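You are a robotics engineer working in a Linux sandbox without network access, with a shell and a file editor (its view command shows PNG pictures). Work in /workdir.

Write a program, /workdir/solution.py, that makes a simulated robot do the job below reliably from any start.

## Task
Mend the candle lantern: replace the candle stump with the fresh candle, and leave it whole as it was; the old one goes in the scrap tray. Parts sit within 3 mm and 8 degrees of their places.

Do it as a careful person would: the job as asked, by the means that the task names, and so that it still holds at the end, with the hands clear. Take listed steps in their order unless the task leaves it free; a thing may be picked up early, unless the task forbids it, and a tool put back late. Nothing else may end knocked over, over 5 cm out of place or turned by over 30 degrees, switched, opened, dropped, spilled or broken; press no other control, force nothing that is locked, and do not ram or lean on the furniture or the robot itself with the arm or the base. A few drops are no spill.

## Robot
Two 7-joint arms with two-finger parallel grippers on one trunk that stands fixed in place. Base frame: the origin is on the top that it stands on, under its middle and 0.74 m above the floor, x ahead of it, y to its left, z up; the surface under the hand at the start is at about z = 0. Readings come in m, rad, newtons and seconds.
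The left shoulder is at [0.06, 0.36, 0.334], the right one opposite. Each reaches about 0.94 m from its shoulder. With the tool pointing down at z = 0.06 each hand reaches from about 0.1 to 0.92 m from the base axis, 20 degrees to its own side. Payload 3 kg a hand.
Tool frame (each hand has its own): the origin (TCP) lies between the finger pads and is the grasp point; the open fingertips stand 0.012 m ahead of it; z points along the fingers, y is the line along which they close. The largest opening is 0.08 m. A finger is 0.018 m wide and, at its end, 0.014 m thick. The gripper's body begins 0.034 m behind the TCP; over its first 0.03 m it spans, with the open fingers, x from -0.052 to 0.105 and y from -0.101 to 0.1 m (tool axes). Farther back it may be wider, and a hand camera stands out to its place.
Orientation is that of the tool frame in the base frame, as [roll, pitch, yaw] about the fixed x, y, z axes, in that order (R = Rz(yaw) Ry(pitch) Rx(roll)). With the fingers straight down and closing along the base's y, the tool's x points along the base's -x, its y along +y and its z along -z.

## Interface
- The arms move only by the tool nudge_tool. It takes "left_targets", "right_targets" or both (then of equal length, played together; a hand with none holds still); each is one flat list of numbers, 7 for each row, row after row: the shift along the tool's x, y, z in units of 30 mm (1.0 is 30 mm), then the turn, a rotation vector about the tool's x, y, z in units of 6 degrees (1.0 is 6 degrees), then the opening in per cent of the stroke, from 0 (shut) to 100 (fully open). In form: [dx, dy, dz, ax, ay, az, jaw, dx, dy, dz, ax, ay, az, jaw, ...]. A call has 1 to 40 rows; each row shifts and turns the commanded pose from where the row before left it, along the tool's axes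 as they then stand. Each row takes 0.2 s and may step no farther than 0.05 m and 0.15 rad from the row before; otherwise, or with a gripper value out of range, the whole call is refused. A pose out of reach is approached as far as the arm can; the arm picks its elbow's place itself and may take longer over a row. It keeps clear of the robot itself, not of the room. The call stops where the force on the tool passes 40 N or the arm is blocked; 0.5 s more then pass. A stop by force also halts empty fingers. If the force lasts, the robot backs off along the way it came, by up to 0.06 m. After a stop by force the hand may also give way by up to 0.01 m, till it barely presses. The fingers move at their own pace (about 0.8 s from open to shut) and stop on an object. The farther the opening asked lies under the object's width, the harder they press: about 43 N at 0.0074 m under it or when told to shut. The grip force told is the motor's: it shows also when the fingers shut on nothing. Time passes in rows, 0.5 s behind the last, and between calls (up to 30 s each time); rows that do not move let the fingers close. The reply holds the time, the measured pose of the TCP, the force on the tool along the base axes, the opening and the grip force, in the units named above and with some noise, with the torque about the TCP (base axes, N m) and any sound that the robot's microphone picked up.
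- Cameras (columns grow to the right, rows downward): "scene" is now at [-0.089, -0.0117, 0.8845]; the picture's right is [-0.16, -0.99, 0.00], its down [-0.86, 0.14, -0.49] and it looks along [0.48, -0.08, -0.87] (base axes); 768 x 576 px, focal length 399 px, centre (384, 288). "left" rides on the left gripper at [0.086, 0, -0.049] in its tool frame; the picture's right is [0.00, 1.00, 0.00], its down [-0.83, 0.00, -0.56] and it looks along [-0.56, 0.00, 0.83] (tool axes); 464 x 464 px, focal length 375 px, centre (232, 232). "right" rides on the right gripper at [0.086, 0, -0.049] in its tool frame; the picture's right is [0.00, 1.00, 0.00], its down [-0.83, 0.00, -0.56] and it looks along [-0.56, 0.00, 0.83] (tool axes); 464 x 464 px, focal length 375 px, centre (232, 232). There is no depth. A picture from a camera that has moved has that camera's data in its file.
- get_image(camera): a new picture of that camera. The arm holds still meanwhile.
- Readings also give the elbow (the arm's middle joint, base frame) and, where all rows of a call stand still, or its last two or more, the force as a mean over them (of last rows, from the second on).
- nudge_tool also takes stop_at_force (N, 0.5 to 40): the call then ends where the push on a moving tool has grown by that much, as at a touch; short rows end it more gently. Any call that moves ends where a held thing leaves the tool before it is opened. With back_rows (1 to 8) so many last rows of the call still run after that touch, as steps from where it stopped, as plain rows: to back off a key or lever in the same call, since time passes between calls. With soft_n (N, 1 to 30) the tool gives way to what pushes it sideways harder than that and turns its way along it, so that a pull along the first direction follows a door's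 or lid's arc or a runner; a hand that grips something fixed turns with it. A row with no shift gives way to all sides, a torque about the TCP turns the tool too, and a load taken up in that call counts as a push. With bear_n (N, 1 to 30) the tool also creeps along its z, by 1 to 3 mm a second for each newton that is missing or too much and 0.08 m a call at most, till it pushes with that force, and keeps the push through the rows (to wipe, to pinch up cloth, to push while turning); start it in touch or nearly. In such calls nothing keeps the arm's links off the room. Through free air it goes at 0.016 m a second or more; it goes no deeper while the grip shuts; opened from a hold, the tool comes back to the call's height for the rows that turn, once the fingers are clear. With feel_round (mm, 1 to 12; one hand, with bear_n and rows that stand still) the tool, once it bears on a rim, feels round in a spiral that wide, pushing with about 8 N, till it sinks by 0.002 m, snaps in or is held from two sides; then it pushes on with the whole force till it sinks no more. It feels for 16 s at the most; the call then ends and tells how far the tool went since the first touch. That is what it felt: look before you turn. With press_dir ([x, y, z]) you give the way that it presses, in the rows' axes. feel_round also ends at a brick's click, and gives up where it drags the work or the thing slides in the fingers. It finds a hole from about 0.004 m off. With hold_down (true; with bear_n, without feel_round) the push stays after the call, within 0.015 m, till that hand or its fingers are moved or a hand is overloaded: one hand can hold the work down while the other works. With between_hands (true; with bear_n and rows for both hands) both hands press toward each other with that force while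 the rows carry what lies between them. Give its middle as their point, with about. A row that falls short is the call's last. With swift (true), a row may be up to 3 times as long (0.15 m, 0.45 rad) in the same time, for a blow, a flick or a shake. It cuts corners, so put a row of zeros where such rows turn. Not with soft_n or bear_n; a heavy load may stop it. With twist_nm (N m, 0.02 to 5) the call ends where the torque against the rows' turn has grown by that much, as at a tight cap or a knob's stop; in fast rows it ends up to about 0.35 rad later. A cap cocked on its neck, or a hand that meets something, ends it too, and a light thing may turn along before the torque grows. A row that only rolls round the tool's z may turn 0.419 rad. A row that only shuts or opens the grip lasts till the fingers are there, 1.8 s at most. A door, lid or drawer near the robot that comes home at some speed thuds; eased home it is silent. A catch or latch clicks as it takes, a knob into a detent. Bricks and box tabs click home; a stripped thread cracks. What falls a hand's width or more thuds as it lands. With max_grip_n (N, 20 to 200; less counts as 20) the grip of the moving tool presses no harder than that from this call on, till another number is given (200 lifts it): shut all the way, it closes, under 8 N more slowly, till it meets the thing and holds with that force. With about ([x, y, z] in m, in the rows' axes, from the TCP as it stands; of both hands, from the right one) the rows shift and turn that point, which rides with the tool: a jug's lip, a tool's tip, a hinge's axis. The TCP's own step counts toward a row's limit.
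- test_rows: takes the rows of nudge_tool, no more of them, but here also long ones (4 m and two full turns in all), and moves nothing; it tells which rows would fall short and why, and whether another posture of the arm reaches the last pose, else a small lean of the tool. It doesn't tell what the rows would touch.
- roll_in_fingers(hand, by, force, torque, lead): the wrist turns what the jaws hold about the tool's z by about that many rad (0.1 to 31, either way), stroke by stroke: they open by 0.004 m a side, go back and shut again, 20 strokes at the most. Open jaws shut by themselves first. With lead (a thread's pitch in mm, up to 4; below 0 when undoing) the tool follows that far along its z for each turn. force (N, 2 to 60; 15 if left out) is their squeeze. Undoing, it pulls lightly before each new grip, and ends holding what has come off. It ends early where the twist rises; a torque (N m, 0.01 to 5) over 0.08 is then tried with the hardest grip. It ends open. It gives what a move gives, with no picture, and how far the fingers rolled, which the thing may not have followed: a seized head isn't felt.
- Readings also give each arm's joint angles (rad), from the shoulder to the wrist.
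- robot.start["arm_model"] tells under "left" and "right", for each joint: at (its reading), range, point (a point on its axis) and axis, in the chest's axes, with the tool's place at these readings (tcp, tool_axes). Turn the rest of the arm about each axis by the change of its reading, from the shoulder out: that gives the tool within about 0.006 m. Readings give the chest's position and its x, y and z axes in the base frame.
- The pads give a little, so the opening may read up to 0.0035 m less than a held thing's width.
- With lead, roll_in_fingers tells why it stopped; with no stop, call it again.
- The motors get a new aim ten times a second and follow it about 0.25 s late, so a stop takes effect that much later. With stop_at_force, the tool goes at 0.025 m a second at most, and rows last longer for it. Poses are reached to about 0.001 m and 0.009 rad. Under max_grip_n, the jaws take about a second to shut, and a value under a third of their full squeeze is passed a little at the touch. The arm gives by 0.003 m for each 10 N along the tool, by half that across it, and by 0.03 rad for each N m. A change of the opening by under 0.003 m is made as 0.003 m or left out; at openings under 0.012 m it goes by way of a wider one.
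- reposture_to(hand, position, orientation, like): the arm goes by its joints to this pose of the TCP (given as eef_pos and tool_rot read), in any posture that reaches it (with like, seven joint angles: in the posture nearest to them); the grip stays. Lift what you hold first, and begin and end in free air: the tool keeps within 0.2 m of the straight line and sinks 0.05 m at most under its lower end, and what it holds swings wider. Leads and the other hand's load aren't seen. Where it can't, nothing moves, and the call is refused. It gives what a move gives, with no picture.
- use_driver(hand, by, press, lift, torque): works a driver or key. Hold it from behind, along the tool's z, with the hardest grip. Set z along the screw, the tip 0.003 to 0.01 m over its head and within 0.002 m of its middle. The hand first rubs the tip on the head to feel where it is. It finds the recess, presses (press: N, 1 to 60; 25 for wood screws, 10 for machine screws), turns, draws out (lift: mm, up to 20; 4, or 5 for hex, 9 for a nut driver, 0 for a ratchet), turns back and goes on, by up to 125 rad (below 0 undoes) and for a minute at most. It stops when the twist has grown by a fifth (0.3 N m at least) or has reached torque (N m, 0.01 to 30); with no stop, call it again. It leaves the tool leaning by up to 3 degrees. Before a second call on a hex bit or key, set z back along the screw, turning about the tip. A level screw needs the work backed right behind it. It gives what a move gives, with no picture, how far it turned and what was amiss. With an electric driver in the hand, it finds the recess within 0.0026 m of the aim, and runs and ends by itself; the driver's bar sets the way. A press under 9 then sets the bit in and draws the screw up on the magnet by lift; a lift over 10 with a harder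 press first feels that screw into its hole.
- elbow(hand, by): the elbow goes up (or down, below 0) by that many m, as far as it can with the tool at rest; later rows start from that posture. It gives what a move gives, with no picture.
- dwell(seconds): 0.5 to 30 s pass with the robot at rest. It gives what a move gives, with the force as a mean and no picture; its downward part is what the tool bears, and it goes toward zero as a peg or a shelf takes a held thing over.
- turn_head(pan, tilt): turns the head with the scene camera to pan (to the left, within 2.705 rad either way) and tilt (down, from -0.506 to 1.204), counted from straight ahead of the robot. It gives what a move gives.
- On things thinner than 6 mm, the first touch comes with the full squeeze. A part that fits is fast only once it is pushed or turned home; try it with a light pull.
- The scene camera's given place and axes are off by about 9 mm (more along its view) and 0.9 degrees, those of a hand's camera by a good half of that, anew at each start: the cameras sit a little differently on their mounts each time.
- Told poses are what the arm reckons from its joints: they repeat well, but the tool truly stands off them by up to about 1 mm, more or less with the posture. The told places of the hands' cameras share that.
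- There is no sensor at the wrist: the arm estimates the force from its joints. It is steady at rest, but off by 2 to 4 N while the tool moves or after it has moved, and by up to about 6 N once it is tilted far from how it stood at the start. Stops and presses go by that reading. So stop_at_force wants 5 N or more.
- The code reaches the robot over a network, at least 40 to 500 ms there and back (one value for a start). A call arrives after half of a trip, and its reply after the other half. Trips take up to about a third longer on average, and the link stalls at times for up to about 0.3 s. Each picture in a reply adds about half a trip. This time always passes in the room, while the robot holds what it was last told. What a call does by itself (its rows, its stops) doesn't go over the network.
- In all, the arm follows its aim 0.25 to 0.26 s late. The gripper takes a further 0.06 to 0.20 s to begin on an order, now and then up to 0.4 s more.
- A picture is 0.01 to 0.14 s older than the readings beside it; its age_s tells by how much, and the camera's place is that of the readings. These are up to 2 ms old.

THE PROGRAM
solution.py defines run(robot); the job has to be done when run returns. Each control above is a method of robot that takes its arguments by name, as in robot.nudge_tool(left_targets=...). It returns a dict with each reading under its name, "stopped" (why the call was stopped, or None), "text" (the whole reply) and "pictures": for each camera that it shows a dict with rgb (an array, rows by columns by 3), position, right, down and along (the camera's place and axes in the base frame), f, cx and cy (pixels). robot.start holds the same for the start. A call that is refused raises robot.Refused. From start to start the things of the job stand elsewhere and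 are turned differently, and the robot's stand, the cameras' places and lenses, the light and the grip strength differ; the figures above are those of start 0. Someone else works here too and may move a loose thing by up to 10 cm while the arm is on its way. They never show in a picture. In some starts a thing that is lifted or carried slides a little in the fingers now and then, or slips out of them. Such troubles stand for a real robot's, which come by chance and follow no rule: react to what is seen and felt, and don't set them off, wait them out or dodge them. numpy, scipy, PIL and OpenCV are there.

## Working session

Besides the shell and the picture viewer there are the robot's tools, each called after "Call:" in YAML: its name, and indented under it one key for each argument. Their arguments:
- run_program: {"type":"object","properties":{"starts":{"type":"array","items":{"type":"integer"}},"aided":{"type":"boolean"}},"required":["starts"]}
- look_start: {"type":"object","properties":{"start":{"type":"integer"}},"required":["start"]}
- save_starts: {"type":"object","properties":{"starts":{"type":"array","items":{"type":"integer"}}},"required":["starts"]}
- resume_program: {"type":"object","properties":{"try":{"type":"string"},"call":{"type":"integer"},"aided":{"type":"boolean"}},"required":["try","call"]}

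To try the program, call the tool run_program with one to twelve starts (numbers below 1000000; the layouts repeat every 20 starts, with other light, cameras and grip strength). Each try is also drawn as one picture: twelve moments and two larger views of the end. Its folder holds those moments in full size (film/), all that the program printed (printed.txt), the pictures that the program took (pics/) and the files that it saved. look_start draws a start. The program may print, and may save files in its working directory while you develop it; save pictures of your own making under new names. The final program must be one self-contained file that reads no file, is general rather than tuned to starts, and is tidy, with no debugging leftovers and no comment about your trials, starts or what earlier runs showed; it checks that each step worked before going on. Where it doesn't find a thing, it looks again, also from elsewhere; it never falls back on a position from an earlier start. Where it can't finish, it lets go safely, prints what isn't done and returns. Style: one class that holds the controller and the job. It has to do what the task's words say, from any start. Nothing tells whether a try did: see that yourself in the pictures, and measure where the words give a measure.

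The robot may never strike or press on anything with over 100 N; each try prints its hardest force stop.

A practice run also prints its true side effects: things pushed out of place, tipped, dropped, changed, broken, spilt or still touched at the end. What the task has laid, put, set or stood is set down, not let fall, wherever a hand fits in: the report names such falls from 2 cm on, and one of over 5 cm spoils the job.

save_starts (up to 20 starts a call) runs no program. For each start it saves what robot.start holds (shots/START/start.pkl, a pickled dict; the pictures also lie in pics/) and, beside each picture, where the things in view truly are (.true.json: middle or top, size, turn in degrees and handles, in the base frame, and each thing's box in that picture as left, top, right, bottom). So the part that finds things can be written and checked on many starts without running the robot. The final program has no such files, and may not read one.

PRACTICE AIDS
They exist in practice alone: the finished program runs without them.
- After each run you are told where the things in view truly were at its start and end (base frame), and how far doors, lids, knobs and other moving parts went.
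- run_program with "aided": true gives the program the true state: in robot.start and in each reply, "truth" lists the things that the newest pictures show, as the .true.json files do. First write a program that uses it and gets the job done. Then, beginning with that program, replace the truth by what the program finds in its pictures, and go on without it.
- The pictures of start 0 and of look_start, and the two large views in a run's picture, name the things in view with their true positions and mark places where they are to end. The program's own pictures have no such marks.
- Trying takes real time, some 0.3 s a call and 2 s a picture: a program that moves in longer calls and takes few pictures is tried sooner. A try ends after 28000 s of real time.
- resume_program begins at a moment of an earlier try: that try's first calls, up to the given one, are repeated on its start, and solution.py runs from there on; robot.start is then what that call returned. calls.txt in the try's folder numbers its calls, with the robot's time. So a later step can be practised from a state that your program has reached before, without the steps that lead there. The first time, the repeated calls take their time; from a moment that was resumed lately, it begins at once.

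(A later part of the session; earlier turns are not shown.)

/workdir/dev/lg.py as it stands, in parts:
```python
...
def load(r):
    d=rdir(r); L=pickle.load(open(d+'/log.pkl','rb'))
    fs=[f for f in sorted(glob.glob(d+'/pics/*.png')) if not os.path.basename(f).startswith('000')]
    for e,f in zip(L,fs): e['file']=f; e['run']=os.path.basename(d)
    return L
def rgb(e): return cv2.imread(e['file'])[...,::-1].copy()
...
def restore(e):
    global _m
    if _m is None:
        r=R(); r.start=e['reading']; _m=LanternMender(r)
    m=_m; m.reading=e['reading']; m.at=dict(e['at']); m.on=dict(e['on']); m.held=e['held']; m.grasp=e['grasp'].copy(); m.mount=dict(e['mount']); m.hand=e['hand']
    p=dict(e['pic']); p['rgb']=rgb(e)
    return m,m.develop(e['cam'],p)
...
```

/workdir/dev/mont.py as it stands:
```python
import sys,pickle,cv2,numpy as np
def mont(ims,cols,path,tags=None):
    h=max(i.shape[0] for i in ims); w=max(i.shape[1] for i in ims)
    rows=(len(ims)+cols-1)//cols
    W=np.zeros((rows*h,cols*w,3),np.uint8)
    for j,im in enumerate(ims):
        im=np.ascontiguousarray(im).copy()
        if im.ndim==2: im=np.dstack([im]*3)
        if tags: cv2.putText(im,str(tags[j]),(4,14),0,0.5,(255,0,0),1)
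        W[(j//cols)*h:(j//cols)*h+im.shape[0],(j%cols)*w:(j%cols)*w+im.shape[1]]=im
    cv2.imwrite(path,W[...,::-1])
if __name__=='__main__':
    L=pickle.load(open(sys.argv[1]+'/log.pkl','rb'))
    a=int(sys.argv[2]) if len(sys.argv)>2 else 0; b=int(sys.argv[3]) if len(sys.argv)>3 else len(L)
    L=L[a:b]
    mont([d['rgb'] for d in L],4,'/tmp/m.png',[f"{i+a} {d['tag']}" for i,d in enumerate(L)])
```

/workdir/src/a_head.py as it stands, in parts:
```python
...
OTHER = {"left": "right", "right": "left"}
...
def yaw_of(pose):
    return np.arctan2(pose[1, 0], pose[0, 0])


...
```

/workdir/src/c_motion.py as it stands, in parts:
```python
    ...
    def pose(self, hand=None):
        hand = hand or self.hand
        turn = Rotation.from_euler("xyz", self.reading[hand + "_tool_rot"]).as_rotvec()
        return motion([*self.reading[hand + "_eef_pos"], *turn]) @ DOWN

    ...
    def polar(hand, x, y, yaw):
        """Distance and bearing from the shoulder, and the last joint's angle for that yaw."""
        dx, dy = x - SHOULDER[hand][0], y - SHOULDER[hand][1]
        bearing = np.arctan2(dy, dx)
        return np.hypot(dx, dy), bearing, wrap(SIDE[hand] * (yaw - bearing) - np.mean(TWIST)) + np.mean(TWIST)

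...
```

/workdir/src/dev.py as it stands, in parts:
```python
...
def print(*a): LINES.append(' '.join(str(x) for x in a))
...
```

```bash
cd /workdir && cat > dev/ev.sh <<'E'
#!/bin/sh
# events of a run
for d in /workdir/runs/$1_start*; do echo "#### $d"; grep -v -E "survey|\] \[.*spot|picked  |\] touch -?[01]\.|^== |\] held |whole again" $d/dev.txt | cut -c1-${2:-175} | uniq | head -${3:-30}; done
E
chmod +x dev/ev.sh; dev/ev.sh 011 175 26
```

```text
#### /workdir/runs/011_start0
   [129] NOTE left hand out of reach, approached as far as the arm can row 24 (row 24: joint 7 at its end (1 is at the shoulder); short by 0.0 m and 0.052 rad)
   [129] !!! TRUE SLIDE stump [-0.6  0.2  1.5] -> [ 1.9 -0.5  1.8] yaw 0 tilt 0 0 hand [ 309.5 -335.2  230.2] gap 0.0569
   [130] NOTE left hand out of reach, approached as far as the arm can row 1 (row 1: joint 7 at its end (1 is at the shoulder); short by 0.0 m and 0.105 rad)
   [131] NOTE left hand out of reach, approached as far as the arm can row 1 (row 1: joint 7 at its end (1 is at the shoulder); short by 0.0 m and 0.105 rad)
   [132] NOTE left hand out of reach, approached as far as the arm can row 1 (row 1: joint 7 at its end (1 is at the shoulder); short by 0.0 m and 0.105 rad)
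stump to tray: the left hand fell 0.040 m short
   [133] NOTE left hand out of reach, approached as far as the arm can row 7 (row 7: joint 7 at its end (1 is at the shoulder); short by 0.001 m and 0.087 rad)
   [134] NOTE left hand out of reach, approached as far as the arm can row 1 (row 1: joint 7 at its end (1 is at the shoulder); short by 0.015 m and 0.017 rad)
   [135] !!! TRUE SLIDE stump [ 2.1 -0.9  1.5] -> [-0.4  0.4  1.3] yaw 0 tilt 0 0 hand [ 337.4 -331.   320.7] gap 0.0569
END calls 236 pics 59 t 491.2 real 288
#### /workdir/runs/011_start1
   [112] NOTE left hand out of reach, approached as far as the arm can row 9 (row 9: joint 7 at its end (1 is at the shoulder); short by 0.009 m and 0.0 rad)
   [113] NOTE left hand out of reach, approached as far as the arm can row 1 (row 1: joint 7 at its end (1 is at the shoulder); short by 0.025 m and 0.0 rad)
   [114] NOTE left hand out of reach, approached as far as the arm can row 1 (row 1: joint 7 at its end (1 is at the shoulder); short by 0.025 m and 0.0 rad)
   [115] NOTE left hand out of reach, approached as far as the arm can row 1 (row 1: joint 7 at its end (1 is at the shoulder); short by 0.025 m and 0.0 rad)
candle to foot: the left hand fell 0.099 m short
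   [117] NOTE left hand out of reach, approached as far as the arm can row 1 (row 1: joint 7 at its end (1 is at the shoulder); short by 0.025 m and 0.0 rad)
   [118] NOTE left hand out of reach, approached as far as the arm can row 1 (row 1: joint 7 at its end (1 is at the shoulder); short by 0.025 m and 0.0 rad)
   [119] NOTE left hand out of reach, approached as far as the arm can row 1 (row 1: joint 7 at its end (1 is at the shoulder); short by 0.025 m and 0.0 rad)
   [120] NOTE left hand out of reach, approached as far as the arm can row 1 (row 1: joint 7 at its end (1 is at the shoulder); short by 0.025 m and 0.0 rad)
candle to foot: the left hand fell 0.099 m short
   [122] NOTE left hand out of reach, approached as far as the arm can row 1 (row 1: joint 7 at its end (1 is at the shoulder); short by 0.025 m and 0.0 rad)
   [123] NOTE left hand out of reach, approached as far as the arm can row 1 (row 1: joint 7 at its end (1 is at the shoulder); short by 0.025 m and 0.0 rad)
   [124] NOTE left hand out of reach, approached as far as the arm can row 1 (row 1: joint 7 at its end (1 is at the shoulder); short by 0.025 m and 0.0 rad)
   [125] NOTE left hand out of reach, approached as far as the arm can row 1 (row 1: joint 7 at its end (1 is at the shoulder); short by 0.025 m and 0.0 rad)
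candle to foot: the left hand fell 0.099 m short
   [127] NOTE left hand out of reach, approached as far as the arm can row 1 (row 1: joint 7 at its end (1 is at the shoulder); short by 0.025 m and 0.0 rad)
   [128] NOTE left hand out of reach, approached as far as the arm can row 1 (row 1: joint 7 at its end (1 is at the shoulder); short by 0.025 m and 0.0 rad)
   [129] NOTE left hand out of reach, approached as far as the arm can row 1 (row 1: joint 7 at its end (1 is at the shoulder); short by 0.025 m and 0.0 rad)
   [130] NOTE left hand out of reach, approached as far as the arm can row 1 (row 1: joint 7 at its end (1 is at the shoulder); short by 0.025 m and 0.0 rad)
candle to foot: the left hand fell 0.099 m short
   [132] NOTE left hand out of reach, approached as far as the arm can row 1 (row 1: joint 7 at its end (1 is at the shoulder); short by 0.025 m and 0.0 rad)
   [133] NOTE left hand out of reach, approached as far as the arm can row 1 (row 1: joint 7 at its end (1 is at the shoulder); short by 0.025 m and 0.0 rad)
   [134] NOTE left hand out of reach, approached as far as the arm can row 1 (row 1: joint 7 at its end (1 is at the shoulder); short by 0.025 m and 0.0 rad)
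   [135] NOTE left hand out of reach, approached as far as the arm can row 1 (row 1: joint 7 at its end (1 is at the shoulder); short by 0.025 m and 0.0 rad)
candle to foot: the left hand fell 0.099 m short
   [137] NOTE left hand out of reach, approached as far as the arm can row 1 (row 1: joint 7 at its end (1 is at the shoulder); short by 0.025 m and 0.0 rad)
#### /workdir/runs/011_start10
   [102] NOTE left hand out of reach, approached as far as the arm can row 7 (row 7: the arm would meet the robot's body; short by 0.021 m and 0.035 rad)
   [103] NOTE left hand out of reach, approached as far as the arm can row 1 (row 1: the arm would meet the robot's body; short by 0.027 m and 0.035 rad)
   [104] NOTE left hand out of reach, approached as far as the arm can row 1 (row 1: the arm would meet the robot's body; short by 0.027 m and 0.035 rad)
   [105] NOTE left hand out of reach, approached as far as the arm can row 1 (row 1: the arm would meet the robot's body; short by 0.027 m and 0.035 rad)
stump to tray: the left hand fell 0.220 m short
   [106] NOTE left hand out of reach, approached as far as the arm can row 18 (row 18: the arm is stretched; short by 0.01 m and 0.0 rad)
   [108] NOTE left hand out of reach, approached as far as the arm can row 20 (row 20: the arm would meet the other arm; short by 0.02 m and 0.017 rad)
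END calls 210 pics 50 t 352.0 real 272
#### /workdir/runs/011_start2
END calls 222 pics 55 t 374.4 real 277
#### /workdir/runs/011_start3
   [200] !!! TRUE MOVE chimney [ 481. -231.   88.] -> [ 420. -236.   88.] yaw 0 tilt 0 0 hand [ 482.  -230.9  225.1] gap 0.0798
chimney to foot: the chimney has moved by 0.061 m
END calls 258 pics 64 t 422.4 real 284
#### /workdir/runs/011_start5
   [97] t=151.2 STOP stopped in row 12 (left hand): the held thing left the tool; the commanded pose is now the z 0.231 gap 0.0
   [97] NOTE heard thud
   [97] !!! TRUE SLIDE stump [ 0.1 -0.1  1.5] -> [  -4.6    3.6 -198. ] yaw -5 tilt 0 0 hand [ 254.7 -254.3  231. ] gap 0.0
stump to tray: the stump slipped out of the fingers
   [115] picked SLID stump left gap 0.0574 [  0.4   0.  -23. ] q [ 0.8  0.7  0.4  1.8 -0.5  0.7 -1.7]
   [173] touch 5.0 at [288.   36.8  54.5] xy off [0.1 0.5]
   [183] touch 5.4 at [288.   36.9  54.3] xy off [0.  0.3]
   [193] touch 5.5 at [290.   37.2  54.3] xy off [-0.   0.4]
   [202] touch 5.3 at [285.9  36.4  54.1] xy off [-0.1 -0.3]
   [209] touch 5.3 at [287.9  38.3  54.2] xy off [0.3 0.4]
   [216] touch 4.5 at [288.   35.2  54.8] xy off [-0.1  0.1]
candle to foot: the candle doesn't settle on the foot
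   [251] t=371.0 STOP stopped in row 1 (left hand): the held thing left the tool; the commanded pose is now the  z 0.1875 gap 0.0003
   [251] !!! TRUE SLIDE chimney [ -0.5  -0.  -69.7] -> [ -0.1  -1.6 -99.5] yaw 0 tilt 0 0 hand [580.5 284.9 187.5] gap 0.0003
chimney to foot: the chimney slipped out of the fingers
END calls 316 pics 71 t 445.4 real 300
#### /workdir/runs/011_start6
   [111] NOTE left hand out of reach, approached as far as the arm can row 9 (row 9: the arm would meet the other arm; short by 0.009 m and 0.0 rad)
   [112] NOTE left hand out of reach, approached as far as the arm can row 1 (row 1: the arm would meet the other arm; short by 0.025 m and 0.0 rad)
   [113] NOTE left hand out of reach, approached as far as the arm can row 1 (row 1: the arm would meet the other arm; short by 0.025 m and 0.0 rad)
   [114] NOTE left hand out of reach, approached as far as the arm can row 1 (row 1: the arm would meet the other arm; short by 0.025 m and 0.0 rad)
candle to foot: the left hand fell 0.098 m short
   [116] NOTE left hand out of reach, approached as far as the arm can row 1 (row 1: the arm would meet the other arm; short by 0.025 m and 0.0 rad)
   [117] NOTE left hand out of reach, approached as far as the arm can row 1 (row 1: the arm would meet the other arm; short by 0.025 m and 0.0 rad)
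   [118] NOTE left hand out of reach, approached as far as the arm can row 1 (row 1: the arm would meet the other arm; short by 0.025 m and 0.0 rad)
   [119] NOTE left hand out of reach, approached as far as the arm can row 1 (row 1: the arm would meet the other arm; short by 0.025 m and 0.0 rad)
candle to foot: the left hand fell 0.098 m short
   [121] NOTE left hand out of reach, approached as far as the arm can row 1 (row 1: the arm would meet the other arm; short by 0.025 m and 0.0 rad)
   [122] NOTE left hand out of reach, approached as far as the arm can row 1 (row 1: the arm would meet the other arm; short by 0.025 m and 0.0 rad)
   [123] NOTE left hand out of reach, approached as far as the arm can row 1 (row 1: the arm would meet the other arm; short by 0.025 m and 0.0 rad)
   [124] NOTE left hand out of reach, approached as far as the arm can row 1 (row 1: the arm would meet the other arm; short by 0.025 m and 0.0 rad)
candle to foot: the left hand fell 0.098 m short
   [126] NOTE left hand out of reach, approached as far as the arm can row 1 (row 1: the arm would meet the other arm; short by 0.025 m and 0.0 rad)
   [127] NOTE left hand out of reach, approached as far as the arm can row 1 (row 1: the arm would meet the other arm; short by 0.025 m and 0.0 rad)
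   [128] NOTE left hand out of reach, approached as far as the arm can row 1 (row 1: the arm would meet the other arm; short by 0.025 m and 0.0 rad)
   [129] NOTE left hand out of reach, approached as far as the arm can row 1 (row 1: the arm would meet the other arm; short by 0.025 m and 0.0 rad)
candle to foot: the left hand fell 0.098 m short
   [131] NOTE left hand out of reach, approached as far as the arm can row 1 (row 1: the arm would meet the other arm; short by 0.025 m and 0.0 rad)
   [132] NOTE left hand out of reach, approached as far as the arm can row 1 (row 1: the arm would meet the other arm; short by 0.025 m and 0.0 rad)
   [133] NOTE left hand out of reach, approached as far as the arm can row 1 (row 1: the arm would meet the other arm; short by 0.025 m and 0.0 rad)
   [134] NOTE left hand out of reach, approached as far as the arm can row 1 (row 1: the arm would meet the other arm; short by 0.025 m and 0.0 rad)
candle to foot: the left hand fell 0.098 m short
   [136] NOTE left hand out of reach, approached as far as the arm can row 1 (row 1: the arm would meet the other arm; short by 0.025 m and 0.0 rad)
#### /workdir/runs/011_start7
   [104] NOTE left hand out of reach, approached as far as the arm can row 23 (row 23: joint 7 at its end (1 is at the shoulder); short by 0.0 m and 0.122 rad)
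   [105] NOTE left hand out of reach, approached as far as the arm can row 1 (row 1: joint 7 at its end (1 is at the shoulder); short by 0.0 m and 0.105 rad)
   [106] NOTE left hand out of reach, approached as far as the arm can row 1 (row 1: joint 7 at its end (1 is at the shoulder); short by 0.0 m and 0.105 rad)
   [107] NOTE left hand out of reach, approached as far as the arm can row 1 (row 1: joint 7 at its end (1 is at the shoulder); short by 0.0 m and 0.105 rad)
stump to tray: the left hand fell 0.062 m short
   [108] NOTE left hand out of reach, approached as far as the arm can row 7 (row 7: joint 7 at its end (1 is at the shoulder); short by 0.001 m and 0.105 rad)
   [109] NOTE left hand out of reach, approached as far as the arm can row 1 (row 1: joint 7 at its end (1 is at the shoulder); short by 0.011 m and 0.122 rad)
   [110] NOTE left hand out of reach, approached as far as the arm can row 1 (row 1: joint 7 at its end (1 is at the shoulder); short by 0.011 m and 0.122 rad)
   [111] NOTE left hand out of reach, approached as far as the arm can row 1 (row 1: joint 7 at its end (1 is at the shoulder); short by 0.011 m and 0.122 rad)
stump to tray: the left hand fell 0.398 m short
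   [113] NOTE left hand out of reach, approached as far as the arm can row 2 (row 2: joint 7 at its end (1 is at the shoulder); short by 0.001 m and 0.105 rad)
   [114] NOTE left hand out of reach, approached as far as the arm can row 1 (row 1: joint 7 at its end (1 is at the shoulder); short by 0.01 m and 0.122 rad)
   [115] NOTE left hand out of reach, approached as far as the arm can row 1 (row 1: joint 7 at its end (1 is at the shoulder); short by 0.01 m and 0.122 rad)
   [116] NOTE left hand out of reach, approached as far as the arm can row 1 (row 1: joint 7 at its end (1 is at the shoulder); short by 0.01 m and 0.122 rad)
stump to tray: the left hand fell 0.390 m short
   [117] NOTE left hand out of reach, approached as far as the arm can row 2 (row 2: joint 7 at its end (1 is at the shoulder); short by 0.001 m and 0.105 rad)
   [118] NOTE left hand out of reach, approached as far as the arm can row 1 (row 1: joint 7 at its end (1 is at the shoulder); short by 0.01 m and 0.122 rad)
   [119] NOTE left hand out of reach, approached as far as the arm can row 1 (row 1: joint 7 at its end (1 is at the shoulder); short by 0.01 m and 0.122 rad)
   [120] NOTE left hand out of reach, approached as far as the arm can row 1 (row 1: joint 7 at its end (1 is at the shoulder); short by 0.01 m and 0.122 rad)
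stump to tray: the left hand fell 0.390 m short
   [121] NOTE left hand out of reach, approached as far as the arm can row 2 (row 2: joint 7 at its end (1 is at the shoulder); short by 0.001 m and 0.105 rad)
   [122] NOTE left hand out of reach, approached as far as the arm can row 1 (row 1: joint 7 at its end (1 is at the shoulder); short by 0.01 m and 0.122 rad)
   [123] NOTE left hand out of reach, approached as far as the arm can row 1 (row 1: joint 7 at its end (1 is at the shoulder); short by 0.01 m and 0.122 rad)
   [124] NOTE left hand out of reach, approached as far as the arm can row 1 (row 1: joint 7 at its end (1 is at the shoulder); short by 0.01 m and 0.122 rad)
stump to tray: the left hand fell 0.390 m short
   [125] NOTE left hand out of reach, approached as far as the arm can row 2 (row 2: joint 7 at its end (1 is at the shoulder); short by 0.001 m and 0.105 rad)
#### /workdir/runs/011_start8
END calls 192 pics 49 t 326.2 real 253
#### /workdir/runs/011_start9
   [96] NOTE left hand out of reach, approached as far as the arm can row 23 (row 23: joint 7 at its end (1 is at the shoulder); short by 0.0 m and 0.122 rad)
   [97] NOTE left hand out of reach, approached as far as the arm can row 1 (row 1: joint 7 at its end (1 is at the shoulder); short by 0.0 m and 0.105 rad)
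   [98] NOTE left hand out of reach, approached as far as the arm can row 1 (row 1: joint 7 at its end (1 is at the shoulder); short by 0.0 m and 0.105 rad)
   [99] NOTE left hand out of reach, approached as far as the arm can row 1 (row 1: joint 7 at its end (1 is at the shoulder); short by 0.0 m and 0.105 rad)
stump to tray: the left hand fell 0.062 m short
   [100] NOTE left hand out of reach, approached as far as the arm can row 7 (row 7: joint 7 at its end (1 is at the shoulder); short by 0.001 m and 0.105 rad)
   [101] NOTE left hand out of reach, approached as far as the arm can row 1 (row 1: joint 7 at its end (1 is at the shoulder); short by 0.011 m and 0.122 rad)
   [102] NOTE left hand out of reach, approached as far as the arm can row 1 (row 1: joint 7 at its end (1 is at the shoulder); short by 0.011 m and 0.122 rad)
   [103] NOTE left hand out of reach, approached as far as the arm can row 1 (row 1: joint 7 at its end (1 is at the shoulder); short by 0.011 m and 0.122 rad)
stump to tray: the left hand fell 0.399 m short
   [105] NOTE left hand out of reach, approached as far as the arm can row 2 (row 2: joint 7 at its end (1 is at the shoulder); short by 0.001 m and 0.105 rad)
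   [106] NOTE left hand out of reach, approached as far as the arm can row 1 (row 1: joint 7 at its end (1 is at the shoulder); short by 0.01 m and 0.122 rad)
   [107] NOTE left hand out of reach, approached as far as the arm can row 1 (row 1: joint 7 at its end (1 is at the shoulder); short by 0.01 m and 0.122 rad)
   [108] NOTE left hand out of reach, approached as far as the arm can row 1 (row 1: joint 7 at its end (1 is at the shoulder); short by 0.01 m and 0.122 rad)
stump to tray: the left hand fell 0.391 m short
   [110] NOTE left hand out of reach, approached as far as the arm can row 2 (row 2: joint 7 at its end (1 is at the shoulder); short by 0.001 m and 0.105 rad)
   [111] NOTE left hand out of reach, approached as far as the arm can row 1 (row 1: joint 7 at its end (1 is at the shoulder); short by 0.01 m and 0.122 rad)
   [112] NOTE left hand out of reach, approached as far as the arm can row 1 (row 1: joint 7 at its end (1 is at the shoulder); short by 0.01 m and 0.122 rad)
   [113] NOTE left hand out of reach, approached as far as the arm can row 1 (row 1: joint 7 at its end (1 is at the shoulder); short by 0.01 m and 0.122 rad)
stump to tray: the left hand fell 0.391 m short
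   [114] NOTE left hand out of reach, approached as far as the arm can row 2 (row 2: joint 7 at its end (1 is at the shoulder); short by 0.002 m and 0.105 rad)
   [115] NOTE left hand out of reach, approached as far as the arm can row 1 (row 1: joint 7 at its end (1 is at the shoulder); short by 0.01 m and 0.122 rad)
   [116] NOTE left hand out of reach, approached as far as the arm can row 1 (row 1: joint 7 at its end (1 is at the shoulder); short by 0.01 m and 0.122 rad)
   [117] NOTE left hand out of reach, approached as far as the arm can row 1 (row 1: joint 7 at its end (1 is at the shoulder); short by 0.01 m and 0.122 rad)
stump to tray: the left hand fell 0.390 m short
   [118] NOTE left hand out of reach, approached as far as the arm can row 2 (row 2: joint 7 at its end (1 is at the shoulder); short by 0.001 m and 0.105 rad)
```

```bash
cd /workdir && cat > dev/ev.sh <<'E'
#!/bin/sh
# events of a run, repeats folded
for d in /workdir/runs/$1_start*; do echo "#### $d"; grep -v -E "survey|\] \[.*spot|picked  |\] touch -?[01]\.|^== |\] held |whole again|mount " $d/dev.txt | sed 's/hand out of reach, approached as far as the arm can//; s/(1 is at the shoulder)//; s/the commanded pose.* z / z /' | cut -c1-${2:-175} | awk '{k=$0; gsub(/[0-9.]+/,"",k); if (c[k]++<2 || $0 ~ /TRUE|touch|slipped/) print}' | head -${3:-30}; done
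E
cat > /tmp/q.py <<'E'
import sys; sys.path.insert(0,'/workdir/dev')
from lg import *
for r,a,b in (('011_start0',118,150),('011_start1',88,112),('011_start6',88,112),('011_start7',88,110),('011_start10',90,125)):
    print(r)
    for e in load('/workdir/runs/'+r):
        if a<=e['n']<=b:
            m,v=restore(e); p=m.pose(); h=m.hand
            print(e['n'],e['where'][0],h,p[:3,3],'yaw',round(np.degrees(yaw_of(p))),'polar',np.array(m.polar(h,*p[:2,3],yaw_of(p))),'q',np.array(e['reading'][h+'_joint angles']),'other',np.array(e['reading'][OTHER[h]+'_joint angles'])[:4])
st=pickle.load(open('/workdir/shots/0/start.pkl','rb'))
for h in ('left','right'): print([j['range'] for j in st['arm_model'][h]['joints']] if 'joints' in st['arm_model'][h] else st['arm_model'][h])
E
python3 /tmp/q.py; cat dev/kin.py; head -c 1500 runs/008*/printed.txt; cat src/x1.py | head -40
```

```text
011_start0
120 pick left [0.25 0.   0.04] yaw -133 polar [ 0.41 -1.08 -1.24] q [ 1.09  0.29 -0.01  2.68  0.02  0.18 -1.26] other [-0.13 -0.14 -0.84  1.02]
125 pick left [0.25 0.   0.07] yaw -133 polar [ 0.41 -1.08 -1.24] q [ 1.09  0.2  -0.01  2.69  0.01  0.24 -1.25] other [-0.13 -0.14 -0.84  1.02]
128 recheck left [ 0.3  -0.34  0.23] yaw -150 polar [ 0.74 -1.24 -1.38] q [ 1.21  0.7   0.04  1.3  -0.03  1.14 -1.37] other [-0.13 -0.14 -0.84  1.02]
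136 look_round left [ 0.34 -0.33  0.32] yaw -135 polar [ 0.74 -1.19 -1.17] q [ 0.56  1.16  1.45  1.03 -1.16  1.69 -0.78] other [-0.13 -0.14 -0.84  1.02]
138 recheck left [ 0.31 -0.33  0.23] yaw -150 polar [ 0.74 -1.23 -1.39] q [ 0.5   1.24  1.41  1.23 -1.21  1.54 -0.93] other [-0.13 -0.14 -0.84  1.02]
142 recheck left [ 0.31 -0.33  0.05] yaw -150 polar [ 0.74 -1.23 -1.39] q [ 0.52  1.48  1.26  1.24 -1.37  1.31 -0.9 ] other [-0.13 -0.14 -0.84  1.02]
149 is_set left [ 0.31 -0.34  0.13] yaw -150 polar [ 0.74 -1.23 -1.39] q [ 0.5   1.33  1.28  1.28 -1.25  1.37 -0.9 ] other [-0.13 -0.14 -0.84  1.02]
011_start1
90 pick left [ 0.35 -0.02  0.04] yaw -61 polar [ 0.48 -0.92 -0.14] q [ 0.76  0.4   0.13  2.44 -0.19  0.3  -0.01] other [ 0.4   0.35 -2.08  1.02]
95 pick left [ 0.35 -0.02  0.07] yaw -61 polar [ 0.48 -0.92 -0.14] q [ 0.72  0.33  0.17  2.46 -0.15  0.36 -0.04] other [ 0.4   0.35 -2.08  1.02]
98 recheck left [ 0.25 -0.27  0.23] yaw -135 polar [ 0.66 -1.27 -1.09] q [ 0.83  0.47  0.51  1.74 -0.28  1.   -0.92] other [ 0.4   0.35 -2.08  1.02]
102 recheck left [ 0.26 -0.27  0.05] yaw 45 polar [ 0.67 -1.26  2.04] q [ 0.34  1.36  1.23  1.63 -1.38  1.22 -3.6 ] other [ 0.4   0.35 -2.08  1.02]
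111 is_set left [ 0.26 -0.27  0.13] yaw 45 polar [ 0.67 -1.27  2.05] q [ 0.3   1.26  1.33  1.67 -1.28  1.31 -3.61] other [ 0.4   0.35 -2.08  1.02]
011_start6
89 pick left [0.28 0.   0.12] yaw -50 polar [ 0.42 -1.03  0.15] q [ 0.15  0.07  0.85  2.67 -0.11  0.43  0.22] other [ 0.41  0.33 -2.06  1.01]
92 pick left [0.28 0.   0.04] yaw -50 polar [ 0.42 -1.02  0.15] q [ 0.41  0.37  0.48  2.6  -0.67  0.27  0.65] other [ 0.41  0.33 -2.06  1.01]
97 pick left [0.28 0.   0.08] yaw -50 polar [ 0.42 -1.02  0.15] q [ 0.27  0.23  0.67  2.65 -0.45  0.34  0.48] other [ 0.41  0.33 -2.06  1.01]
99 recheck left [ 0.26 -0.26  0.23] yaw -165 polar [ 0.65 -1.26 -1.61] q [ 0.39  0.69  1.05  1.74 -0.66  1.11 -1.21] other [ 0.41  0.33 -2.06  1.01]
103 recheck left [ 0.26 -0.26  0.05] yaw 15 polar [ 0.65 -1.26  1.52] q [ 0.9   0.78  0.39  1.77 -0.43  0.68  1.78] other [ 0.41  0.33 -2.06  1.01]
110 is_set left [ 0.26 -0.26  0.13] yaw 15 polar [ 0.65 -1.26  1.53] q [ 0.84  0.62  0.47  1.81 -0.37  0.8   1.75] other [ 0.41  0.33 -2.06  1.01]
011_start7
90 pick left [ 0.32 -0.01  0.12] yaw -102 polar [ 0.46 -0.96 -0.82] q [ 0.89  0.13  0.07  2.55 -0.02  0.46 -0.81] other [ 0.94  0.15 -2.27  1.03]
94 pick left [ 0.32 -0.01  0.04] yaw -102 polar [ 0.46 -0.96 -0.82] q [ 0.93  0.36  0.02  2.52 -0.03  0.26 -0.8 ] other [ 0.94  0.15 -2.27  1.03]
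99 pick left [ 0.32 -0.01  0.07] yaw -102 polar [ 0.45 -0.96 -0.82] q [ 0.92  0.29  0.03  2.54 -0.03  0.32 -0.8 ] other [ 0.94  0.15 -2.27  1.03]
103 recheck left [ 0.31 -0.31  0.23] yaw -165 polar [ 0.72 -1.22 -1.66] q [ 1.    0.63  0.28  1.45 -0.19  1.09 -1.56] other [ 0.25 -0.24 -1.04  1.02]
011_start10
91 pick left [ 0.18 -0.11  0.04] yaw 156 polar [ 0.48 -1.33 -2.23] q [ 1.14  0.41  0.15  2.44 -0.21  0.3  -2.08] other [ 1.1   0.12 -2.37  1.02]
99 pick left [ 0.18 -0.11  0.07] yaw 156 polar [ 0.48 -1.33 -2.23] q [ 1.1   0.34  0.2   2.45 -0.18  0.36 -2.1 ] other [ 1.1   0.12 -2.37  1.02]
107 look_round left [ 0.3  -0.39  0.31] yaw -151 polar [ 0.78 -1.27 -1.36] q [ 1.24  1.08  0.11  0.43 -0.1   1.63 -1.35] other [ 0.04 -0.15 -0.97  1.01]
110 recheck left [ 0.26 -0.37  0.23] yaw 135 polar [ 0.76 -1.3  -2.63] q [ 0.9   0.93  0.7   1.09 -0.56  1.31 -2.4 ] other [ 0.04 -0.15 -0.97  1.01]
114 recheck left [ 0.26 -0.37  0.05] yaw 135 polar [ 0.76 -1.31 -2.62] q [ 0.92  1.18  0.63  1.12 -0.68  1.04 -2.34] other [ 0.04 -0.15 -0.97  1.01]
120 is_set left [ 0.26 -0.38  0.13] yaw 135 polar [ 0.76 -1.3  -2.62] q [ 0.89  1.04  0.68  1.16 -0.64  1.14 -2.35] other [ 0.04 -0.15 -0.97  1.01]
123 look_round left [0.35 0.18 0.32] yaw -180 polar [ 0.35 -0.56 -2.58] q [ 0.09 -0.68  0.43  2.68  0.29  1.12 -2.83] other [ 0.04 -0.15 -0.97  1.01]
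{'at': [0.29583, -0.15725, 0.09425, 2.00381, 0.01414, 1.29277, 0.38275], 'range': [[-2.86234, 2.86234], [-1.72788, 1.72788], [-2.86234, 2.86234], [0.10472, 3.03687], [-2.86234, 2.86234], [-0.57596, 3.12414], [-3.64774, 2.07694]], 'point': [[0.06, 0.36, 0.0], [0.06, 0.36, 0.0], [0.0127, 0.3744, 0.3121], [0.088, 0.3434, 0.325], [0.4508, 0.1951, 0.2995], [0.4508, 0.1951, 0.2995], [0.5326, 0.1621, 0.1927]], 'axis': [[0.0, 0.0, -1.0], [0.2915, 0.9566, 0.0], [0.1498, -0.0457, -0.9877], [0.3791, 0.9252, 0.0147], [-0.8917, 0.361, 0.273], [0.3756, 0.9268, 0.0012], [-0.0019, -0.0005, 1.0]], 'slides': [False, False, False, False, False, False, False], 'tcp': [0.5327, 0.1621, 0.0927], 'tool_axes': [[-1.0, 0.0023, -0.0019], [0.0023, 1.0, 0.0005], [0.0019, 0.0005, -1.0]]}
{'at': [0.1864, -0.2618, 0.10943, 2.16054, 0.02967, 1.2418, 0.28222], 'range': [[-2.86234, 2.86234], [-1.72788, 1.72788], [-2.86234, 2.86234], [0.10472, 3.03687], [-2.86234, 2.86234], [-0.57596, 3.12414], [-3.64774, 2.07694]], 'point': [[0.06, -0.36, 0.0], [0.06, -0.36, 0.0], [-0.0204, -0.3752, 0.3053], [0.0558, -0.3516, 0.3265], [0.4297, -0.2406, 0.2803], [0.4297, -0.2406, 0.2803], [0.5142, -0.2161, 0.1733]], 'axis': [[0.0, 0.0, 1.0], [-0.1853, 0.9827, 0.0], [-0.2544, -0.048, 0.9659], [-0.2878, 0.9573, -0.0283], [0.9088, 0.2637, -0.3234], [-0.2787, 0.9604, -0.0001], [-0.0003, -0.0002, -1.0]], 'slides': [False, False, False, False, False, False, False], 'tcp': [0.5141, -0.2161, 0.0733], 'tool_axes': [[-1.0, -0.0002, 0.0003], [-0.0002, 1.0, -0.0002], [-0.0003, -0.0002, -1.0]]}
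import numpy as np, pickle
from scipy.spatial.transform import Rotation as Rot
np.set_printoptions(precision=3, suppress=True, linewidth=200)
def down(yaw): return Rot.from_euler('z', yaw).as_matrix() @ np.diag([-1., 1., -1.])
class Arm:
    def __init__(s,m,chest):
        s.at=np.array(m['at']); s.rng=np.array(m['range']); s.pt=np.array(m['point'])+chest; s.ax=np.array(m['axis']); s.ax/=np.linalg.norm(s.ax,axis=1)[:,None]
        s.tcp=np.array(m['tcp'])+chest; s.R=np.array(m['tool_axes']).T
    def fk(s,q):
        R=np.eye(3); t=np.zeros(3); P=[];A=[]
        for i in range(7):
            P.append(R@s.pt[i]+t); A.append(R@s.ax[i])
            r=Rot.from_rotvec(s.ax[i]*(q[i]-s.at[i])).as_matrix()
            t=t+R@(s.pt[i]-r@s.pt[i]); R=R@r
        return R@s.tcp+t,R@s.R,np.array(P),np.array(A)
    def ik(s,p,R,q3,q0):
        q=np.array(q0,float); q[2]=q3
        idx=[0,1,3,4,5,6]
        for it in range(80):
            pp,RR,P,A=s.fk(q)
            e=np.r_[p-pp,0.3*Rot.from_matrix(R@RR.T).as_rotvec()]
            if np.linalg.norm(e)<2e-4: return q
            J=np.vstack([np.cross(A,pp-P).T,0.3*A.T])[:,idx]
            dq=np.linalg.solve(J.T@J+1e-4*np.eye(6),J.T@e)
            q[idx]+=dq*min(1,0.4/np.abs(dq).max())
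            q=np.clip(q,s.rng[:,0],s.rng[:,1])
        return None
if __name__=='__main__':
    s=pickle.load(open('shots/0/start.pkl','rb'))
    a=Arm(s['arm_model']['right'],np.array(s['chest position']))
    for z in (0.03,0.17,0.3,0.42):
      for r in (0.15,0.2,0.22,0.25,0.28,0.3,0.33,0.4,0.5,0.6,0.7,0.75,0.78,0.8):
        out=[]
        for q3 in (0,0.5,1.0):
            q=a.ik(np.array([0.06+r,-0.36,z]),down(0),q3,a.at)
            out.append('None'.ljust(52) if q is None else str(q).ljust(52))
        print(z,r,*out)
[-0.929, -0.042, -0.251, 0.967, -0.021, 2.21, 0.007] [0.21  0.748 0.743]
rep right [ 0.988  0.2    0.     2.2    0.     0.8   -0.012] [0.963, -0.182, 0.028, 2.229, -0.002, 1.096, -0.005] 0.8000000000000007
rep left [ 1.318  0.    -2.522  0.9    0.     2.3   -0.004] [-2.07, -0.066, 0.787, 0.984, 0.063, 2.201, -0.045] 4.300000000000001
(0.109, 0.17) 0.5 ['ok', 'ok', 'ok', 'ok']
(0.109, 0.17) 1.3 ['ok', 'ok', 'ok', 'ok']
(0.109, 0.17) 2.1 ['ok', 'ok', 'ok', 'ok']
(0.109, 0.17) 2.88 ['ok', 'ok', 'ok', 'ok']
rep left [ 0.804  0.    -2.007  0.9    0.     2.3   -0.004] [0.651, 0.119, -2.026, 0.979, 0.133, 2.208, -0.094] 6.5
(0.194, 0.221) 0.5 ['ok', 'ok', 'ok', 'ok']
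(0.194, 0.221) 1.3 ['ok', 'ok', 'ok', 'ok']
(0.194, 0.221) 2.1 ['ok', 'ok', 'ok', 'ok']
(0.194, 0.221) 2.88 ['ok', 'ok', 'ok', 'ok']
rep left [ 0.504  0.    -1.708  0.9    0.     2.3   -0.004] [0.651, 0.117, -2.026, 0.979, 0.133, 2.208, -0.094] 2.1000000000000014
(0.223, 0.27) 0.5 ['ok', 'ok', 'ok', 'ok']
(0.223, 0.27) 1.3 ['ok', 'ok', 'ok', 'ok']
(0.223, 0.27) 2.1 ['ok', 'ok', 'ok', 'ok']
(0.223, 0.27) 2.88 ['ok', 'ok', 'ok', 'ok']
rep left [1.008 0.2   0.    2.2   0.    0.8   0.008] [0.897, -0.023, 0.11, 2.049, 0.003, 1.117, 0.003] 1.2000000000000028
rep right [-0.075  0.    -1.129  0.9    0.     2.3   -0.004] [-0.093, -0.093, -0.986, 0.986, -0.096, 2.201, 0.068] 2.200000000000003
(0.26, -0.375) -0.5 [" the robot's body; short by 0.003 m ", ' the other arm; short by 0.01 m and ', 'ok', 'ok', 'ok']
(0.26, -0.375) -1.3 np.set_printoptions(precision=3, suppress=True, linewidth=200)
def run(robot):
    m = LanternMender(robot)
    def rep(hand, x, y, z, yaw, b1=None):
        pose = upright(x, y, z, yaw); _, b, t = m.polar(hand, x, y, yaw)
        like = [float(-SIDE[hand] * b), .2, 0, 2.2, 0, .8, float(t)] if b1 is None else [float(-SIDE[hand] * b1), 0, float(-SIDE[hand] * (b - b1)), 0.9, 0, 2.3, float(t)]
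        t0 = m.reading['time']
        try: m.call('reposture_to', hand=hand, position=[x, y, z], orientation=Rotation.from_matrix((pose @ DOWN)[:3, :3]).as_euler('xyz').tolist(), like=like)
        except RuntimeError as e: print(e)
        m.aim[hand] = m.pose(hand); print('rep', hand, np.array(like), m.reading[hand + '_joint angles'], m.reading['time'] - t0)
    def test(hand, goals):
        at = m.pose(hand); rows = []
        for g in goals:
            r = between(at @ DOWN, g @ DOWN); rows += [*r[:3] / .03, *r[3:] / np.radians(6), 100]; at = g
        r = robot.test_rows(**{hand + '_targets': [float(v) for v in rows]})
        t = r['text']; return 'ok' if 'every' in t else t.split('meet')[-1][:36]
    m.swing('left', 0.21, 0.75, 0.74, 1.2); print(m.reading['left_joint angles'], m.pose('left')[:3, 3])
    m.swing('right', 0.33, -0.05, 0.35, -1.0); rep('right', 0.33, 0.05, 0.35, 1.0)
    for xy in ((0.109, 0.17), (0.194, 0.221), (0.223, 0.27)):
        rep('left', 0.21, 0.75, 0.74, 1.2, np.arctan2(xy[1] - .36, xy[0] - .06))
        for yaw in (0.5, 1.3, 2.1, 2.88):
            print(xy, yaw, [test('right', [upright(0.3, 0.05, z, yaw), upright(*xy, z, yaw)]) for z in (0.13, 0.23, 0.30, 0.36)])
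    m.look('scene')
    m.swing('right', 0.21, 0.75, 0.74, 1.2)
    m.swing('left', 0.35, 0.0, 0.35, -1); rep('left', 0.35, -0.1, 0.35, -1)
    for xy in ((0.26, -0.375), (0.176, -0.206)):
        rep('right', 0.21, -0.75, 0.74, -1.2, np.arctan2(xy[1] + .36, xy[0] - .06))
        for yaw in (-0.5, -1.3, -2.1, -2.88):
            print(xy, yaw, [test('left', [upright(0.33, -0.2, z, yaw), upright(*xy, z, yaw)]) for z in (0.03, 0.13, 0.23, 0.32, 0.36)])
```

```bash
cd /workdir && sed -n '/== candle/,/== chimney/p' runs/011_start5/dev.txt | cut -c1-150 | head -22; cat > /tmp/q.py <<'E'
import sys; sys.path.insert(0,'/workdir/dev')
from lg import *
ims=[];lab=[]
for e in load('/workdir/runs/011_start5'):
    if 155<=e['n']<=235:
        m,v=restore(e); p=m.pose(); t=e['truth']
        print(e['n'],e['where'][0],p[:3,3]*1e3,'yaw',round(np.degrees(yaw_of(p)),1),{k:(t[k]['centre'],t[k]['yaw'],t[k]['tilt']) for k in ('foot','candle') if k in t})
        ims.append(rgb(e)); lab.append(str(e['n']))
mont([cv2.resize(i,None,fx=.75,fy=.75,interpolation=cv2.INTER_AREA) for i in ims[:10]],5,'/tmp/m.png',lab)
E
python3 /tmp/q.py
```

```text
== candle -> foot call 127 t=184.8 real 157
   [162] picked  candle right gap 0.0499 [  0.7   0.  -37.5] q [ 1.3  0.7 -0.   1.8  0.   0.7 -1.1]
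   [173] touch 5.0 at [288.   36.8  54.5] xy off [0.1 0.5]
   [183] touch 5.4 at [288.   36.9  54.3] xy off [0.  0.3]
   [193] touch 5.5 at [290.   37.2  54.3] xy off [-0.   0.4]
   [202] touch 5.3 at [285.9  36.4  54.1] xy off [-0.1 -0.3]
   [209] touch 5.3 at [287.9  38.3  54.2] xy off [0.3 0.4]
   [216] touch 4.5 at [288.   35.2  54.8] xy off [-0.1  0.1]
candle to foot: the candle doesn't settle on the foot
   [230] touch -0.0 at [287.9  36.6  54.7] xy off [ 0.5 -0.1]
== chimney -> foot call 234 t=332.3 real 249
157 pick [268.7 263.4  37.2] yaw 132.1 {'foot': ([0.288, 0.037, 0.013], -98.0, 0), 'candle': ([0.268, 0.263, 0.032], -138.0, 0)}
162 pick [267.9 261.9  67.5] yaw 131.8 {'foot': ([0.288, 0.037, 0.013], -98.0, 0), 'candle': ([0.268, 0.263, 0.062], -138.0, 0)}
164 recheck [288.   36.6 114.1] yaw 81.9 {'foot': ([0.288, 0.037, 0.013], -98.0, 0), 'candle': ([0.288, 0.037, 0.108], 172.0, 1)}
167 recheck [287.8  36.8  70.5] yaw 81.9 {'foot': ([0.288, 0.037, 0.013], -98.0, 0), 'candle': ([0.288, 0.037, 0.064], 172.0, 1)}
177 recheck [287.6  37.   70.3] yaw 82.2 {'foot': ([0.288, 0.037, 0.013], -98.0, 0), 'candle': ([0.288, 0.037, 0.064], 172.0, 0)}
187 recheck [288.7  37.1  70.3] yaw 82.2 {'foot': ([0.288, 0.037, 0.013], -98.0, 0), 'candle': ([0.288, 0.037, 0.064], 172.0, 1)}
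198 recheck [287.7  37.4  70.1] yaw 81.8 {'foot': ([0.288, 0.037, 0.013], -98.0, 0), 'candle': ([0.288, 0.038, 0.064], 172.0, 0)}
206 recheck [288.   36.3  70.2] yaw 82.0 {'foot': ([0.288, 0.037, 0.013], -98.0, 0), 'candle': ([0.288, 0.037, 0.064], 172.0, 0)}
213 recheck [288.   36.2  69.8] yaw 82.0 {'foot': ([0.288, 0.037, 0.013], -98.0, 0), 'candle': ([0.288, 0.036, 0.063], 172.0, 0)}
220 look_round [288.3  -3.7 320.6] yaw 90.1 {'foot': ([0.288, 0.037, 0.013], -98.0, 0), 'candle': ([0.288, -0.004, 0.314], -180.0, 1)}
222 recheck [288.3  37.4 115. ] yaw 82.0 {'foot': ([0.288, 0.037, 0.013], -98.0, 0), 'candle': ([0.288, 0.038, 0.109], 172.0, 0)}
225 recheck [287.8  36.6  69.7] yaw 82.1 {'foot': ([0.288, 0.037, 0.013], -98.0, 0), 'candle': ([0.288, 0.037, 0.063], 172.0, 0)}
234 is_set [288.2  37.2 149.7] yaw 81.6 {'foot': ([0.288, 0.037, 0.013], -98.0, 0), 'candle': ([0.288, 0.037, 0.048], 172.0, 0)}
```

View /tmp/m.png

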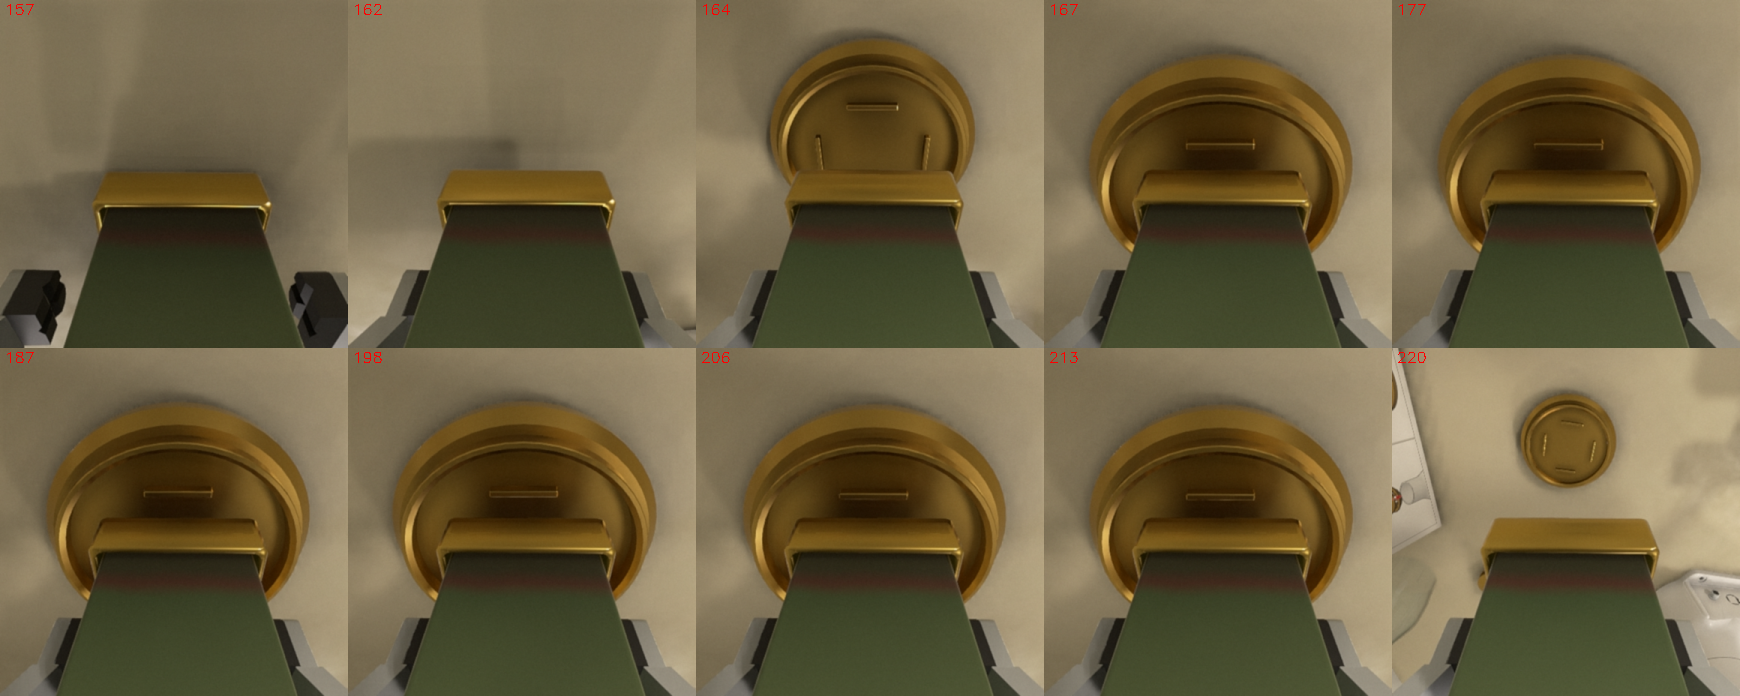

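```bash
cd /workdir && sed -n '165,176p' runs/011_start5/calls.txt | cut -c1-330; grep -h "touch" runs/011_start*/dev.txt | awk '{printf "%s ", $3}'
```

```text
165 264.7 s nudge_tool
166 267.0 s nudge_tool
167 267.1 s get_image
168 267.9 s nudge_tool
169 268.6 s nudge_tool
170 269.4 s nudge_tool
171 270.1 s nudge_tool
172 272.3 s nudge_tool
173 273.6 s nudge_tool
174 274.3 s nudge_tool
175 275.1 s nudge_tool
176 275.8 s nudge_tool
0.6 0.2 0.1 0.4 0.7 0.3 -0.6 0.5 0.1 0.3 0.4 0.3 -0.3 0.3 0.2 -0.2 -0.1 -0.1 0.5 0.3 -0.1 0.1 0.1 -0.2 0.1 -0.1 0.8 -0.2 -0.0 0.2 0.2 5.0 5.4 5.5 5.3 5.3 4.5 -0.0 -0.3 0.1 -0.1 0.1 -0.2 0.1 0.8 0.1 -0.2 0.7 -0.8 -0.0 -0.2 -0.0 -0.5 0.6 
```

```bash
cd /workdir && cat > solution.py <<'E'
import numpy as np
def run(robot):
    def p(t,r): print(t, np.round(np.array(r['right_eef_pos'])*1e3,1), r['right_ft_force'], r['right_ft_torque'], (r['stopped'] or '')[:40], [k for k in r if 'lean' in k])
    p('start',robot.start)
    r=robot.nudge_tool(right_targets=[0,0,0.05,0,0,0,0]*14,stop_at_force=6); p('a',r)
    r=robot.dwell(seconds=0.6); p('dwell',r)
    for i in range(7):
        r=robot.nudge_tool(right_targets=[0,0,1/30,0,0,0,0]+[0]*21); p(i,r)
        if abs(r['right_ft_force'][2])>14: break
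    print(r['text'])
E
```

```text
(no output)
```

Call:
resume_program:
  try: "011_start5"
  call: 171

```text
start 5: the program ran to its end; ended at 283 s after 9 calls; force stops 0; side effects: lantern candle is still touched; lantern stump was dropped, not set down; picture: runs/012_start5/film.png
truly, at the start (base frame, m): lantern foot middle [0.288, 0.037, 0.013], turned -98.0 degrees; fresh candle middle [0.268, 0.263, 0.032], turned -138.0 degrees; glass chimney middle [0.288, 0.037, 0.104], turned -98.0 degrees; smoke cap middle [0.288, 0.037, 0.209], turned -98.0 degrees; candle stump middle [0.288, 0.037, 0.045], turned -98.0 degrees; scrap tray top [0.26, -0.26, 0.004], turned -90.0 degrees; leaflet middle [0.575, -0.046, 0.133], turned -93.0 degrees
truly, at the end (base frame, m): lantern foot middle [0.288, 0.037, 0.013], turned -98.0 degrees; fresh candle middle [0.288, 0.037, 0.048], turned 172.0 degrees; glass chimney middle [0.58, 0.285, 0.088], turned -98.0 degrees; smoke cap middle [0.419, 0.284, 0.026], turned -98.0 degrees; candle stump middle [0.26, -0.26, 0.033], turned -75.0 degrees; leaflet middle [0.575, -0.046, 0.133], turned -93.0 degrees; scrap tray middle [0.26, -0.26, 0.013], turned -90.0 degrees
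start [287.9  36.7  68.3] [0.4, -1.8, -3.1] [0.11, 0.12, 0.11]  []
a [288.1  37.8  59.5] [-1.0, -1.4, -1.9] [0.07, -0.16, 0.23] stopped in row 8 (right hand): the force []
dwell [288.1  37.8  59.5] [-0.9, -1.6, -2.0] [0.09, -0.13, 0.26]  []
0 [288.2  36.9  58.4] [0.4, -2.4, -2.9] [0.14, 0.03, 0.22]  []
1 [288.3  37.1  57.5] [-0.2, -1.9, -2.1] [0.12, -0.07, 0.18]  []
2 [288.3  37.1  56.5] [-1.5, -1.3, -3.2] [0.08, -0.14, 0.15]  []
3 [288.1  37.1  55.7] [-1.0, -0.3, -2.3] [0.0, -0.09, 0.22]  []
4 [288.   37.1  54.6] [-1.4, -0.1, -3.2] [-0.05, -0.12, 0.2]  []
5 [287.9  37.   54.2] [-1.7, -1.1, 0.6] [0.09, -0.16, 0.2]  []
6 [287.9  37.   54.2] [-1.7, -1.3, 1.3] [0.1, -0.16, 0.21]  []
time: 283.0
left_eef_pos: [0.2303, 0.7279, 0.7407]
left_tool_rot: [3.138, -0.002, -2.042]
left_ft_force: [0.3, -0.4, 0.4]
left_mean force: [0.3, -0.39, 0.46]
left_ft_torque: [-0.1, -0.01, 0.05]
left_finger_gap: 0.0795
left_grip_force: 0.1
left_joint angles: [0.426, 0.328, -2.061, 1.011, 0.37, 2.255, -0.318]
left_elbow: [0.149, 0.3989, 0.646]
right_eef_pos: [0.2879, 0.037, 0.0542]
right_tool_rot: [-3.136, 0.002, -1.707]
right_ft_force: [-1.7, -1.3, 1.3]
right_mean force: [-1.74, -1.37, 1.26]
right_ft_torque: [0.1, -0.16, 0.21]
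right_finger_gap: 0.0499
right_grip_force: 33.1
right_joint angles: [1.299, 0.342, -0.206, 2.517, 0.223, 0.291, -0.545]
right_elbow: [0.125, -0.1892, 0.605]
right joints allow a turn about the tool's z of: [3.142, -4.014]
chest position: [-0.0, -0.0, 0.3341]
chest axes: [[1.0, 0.0, 0.0], [0.0, 1.0, 0.0], [0.0, 0.0, 1.0]]
head pan, tilt: [-0.002, 1.1]
```

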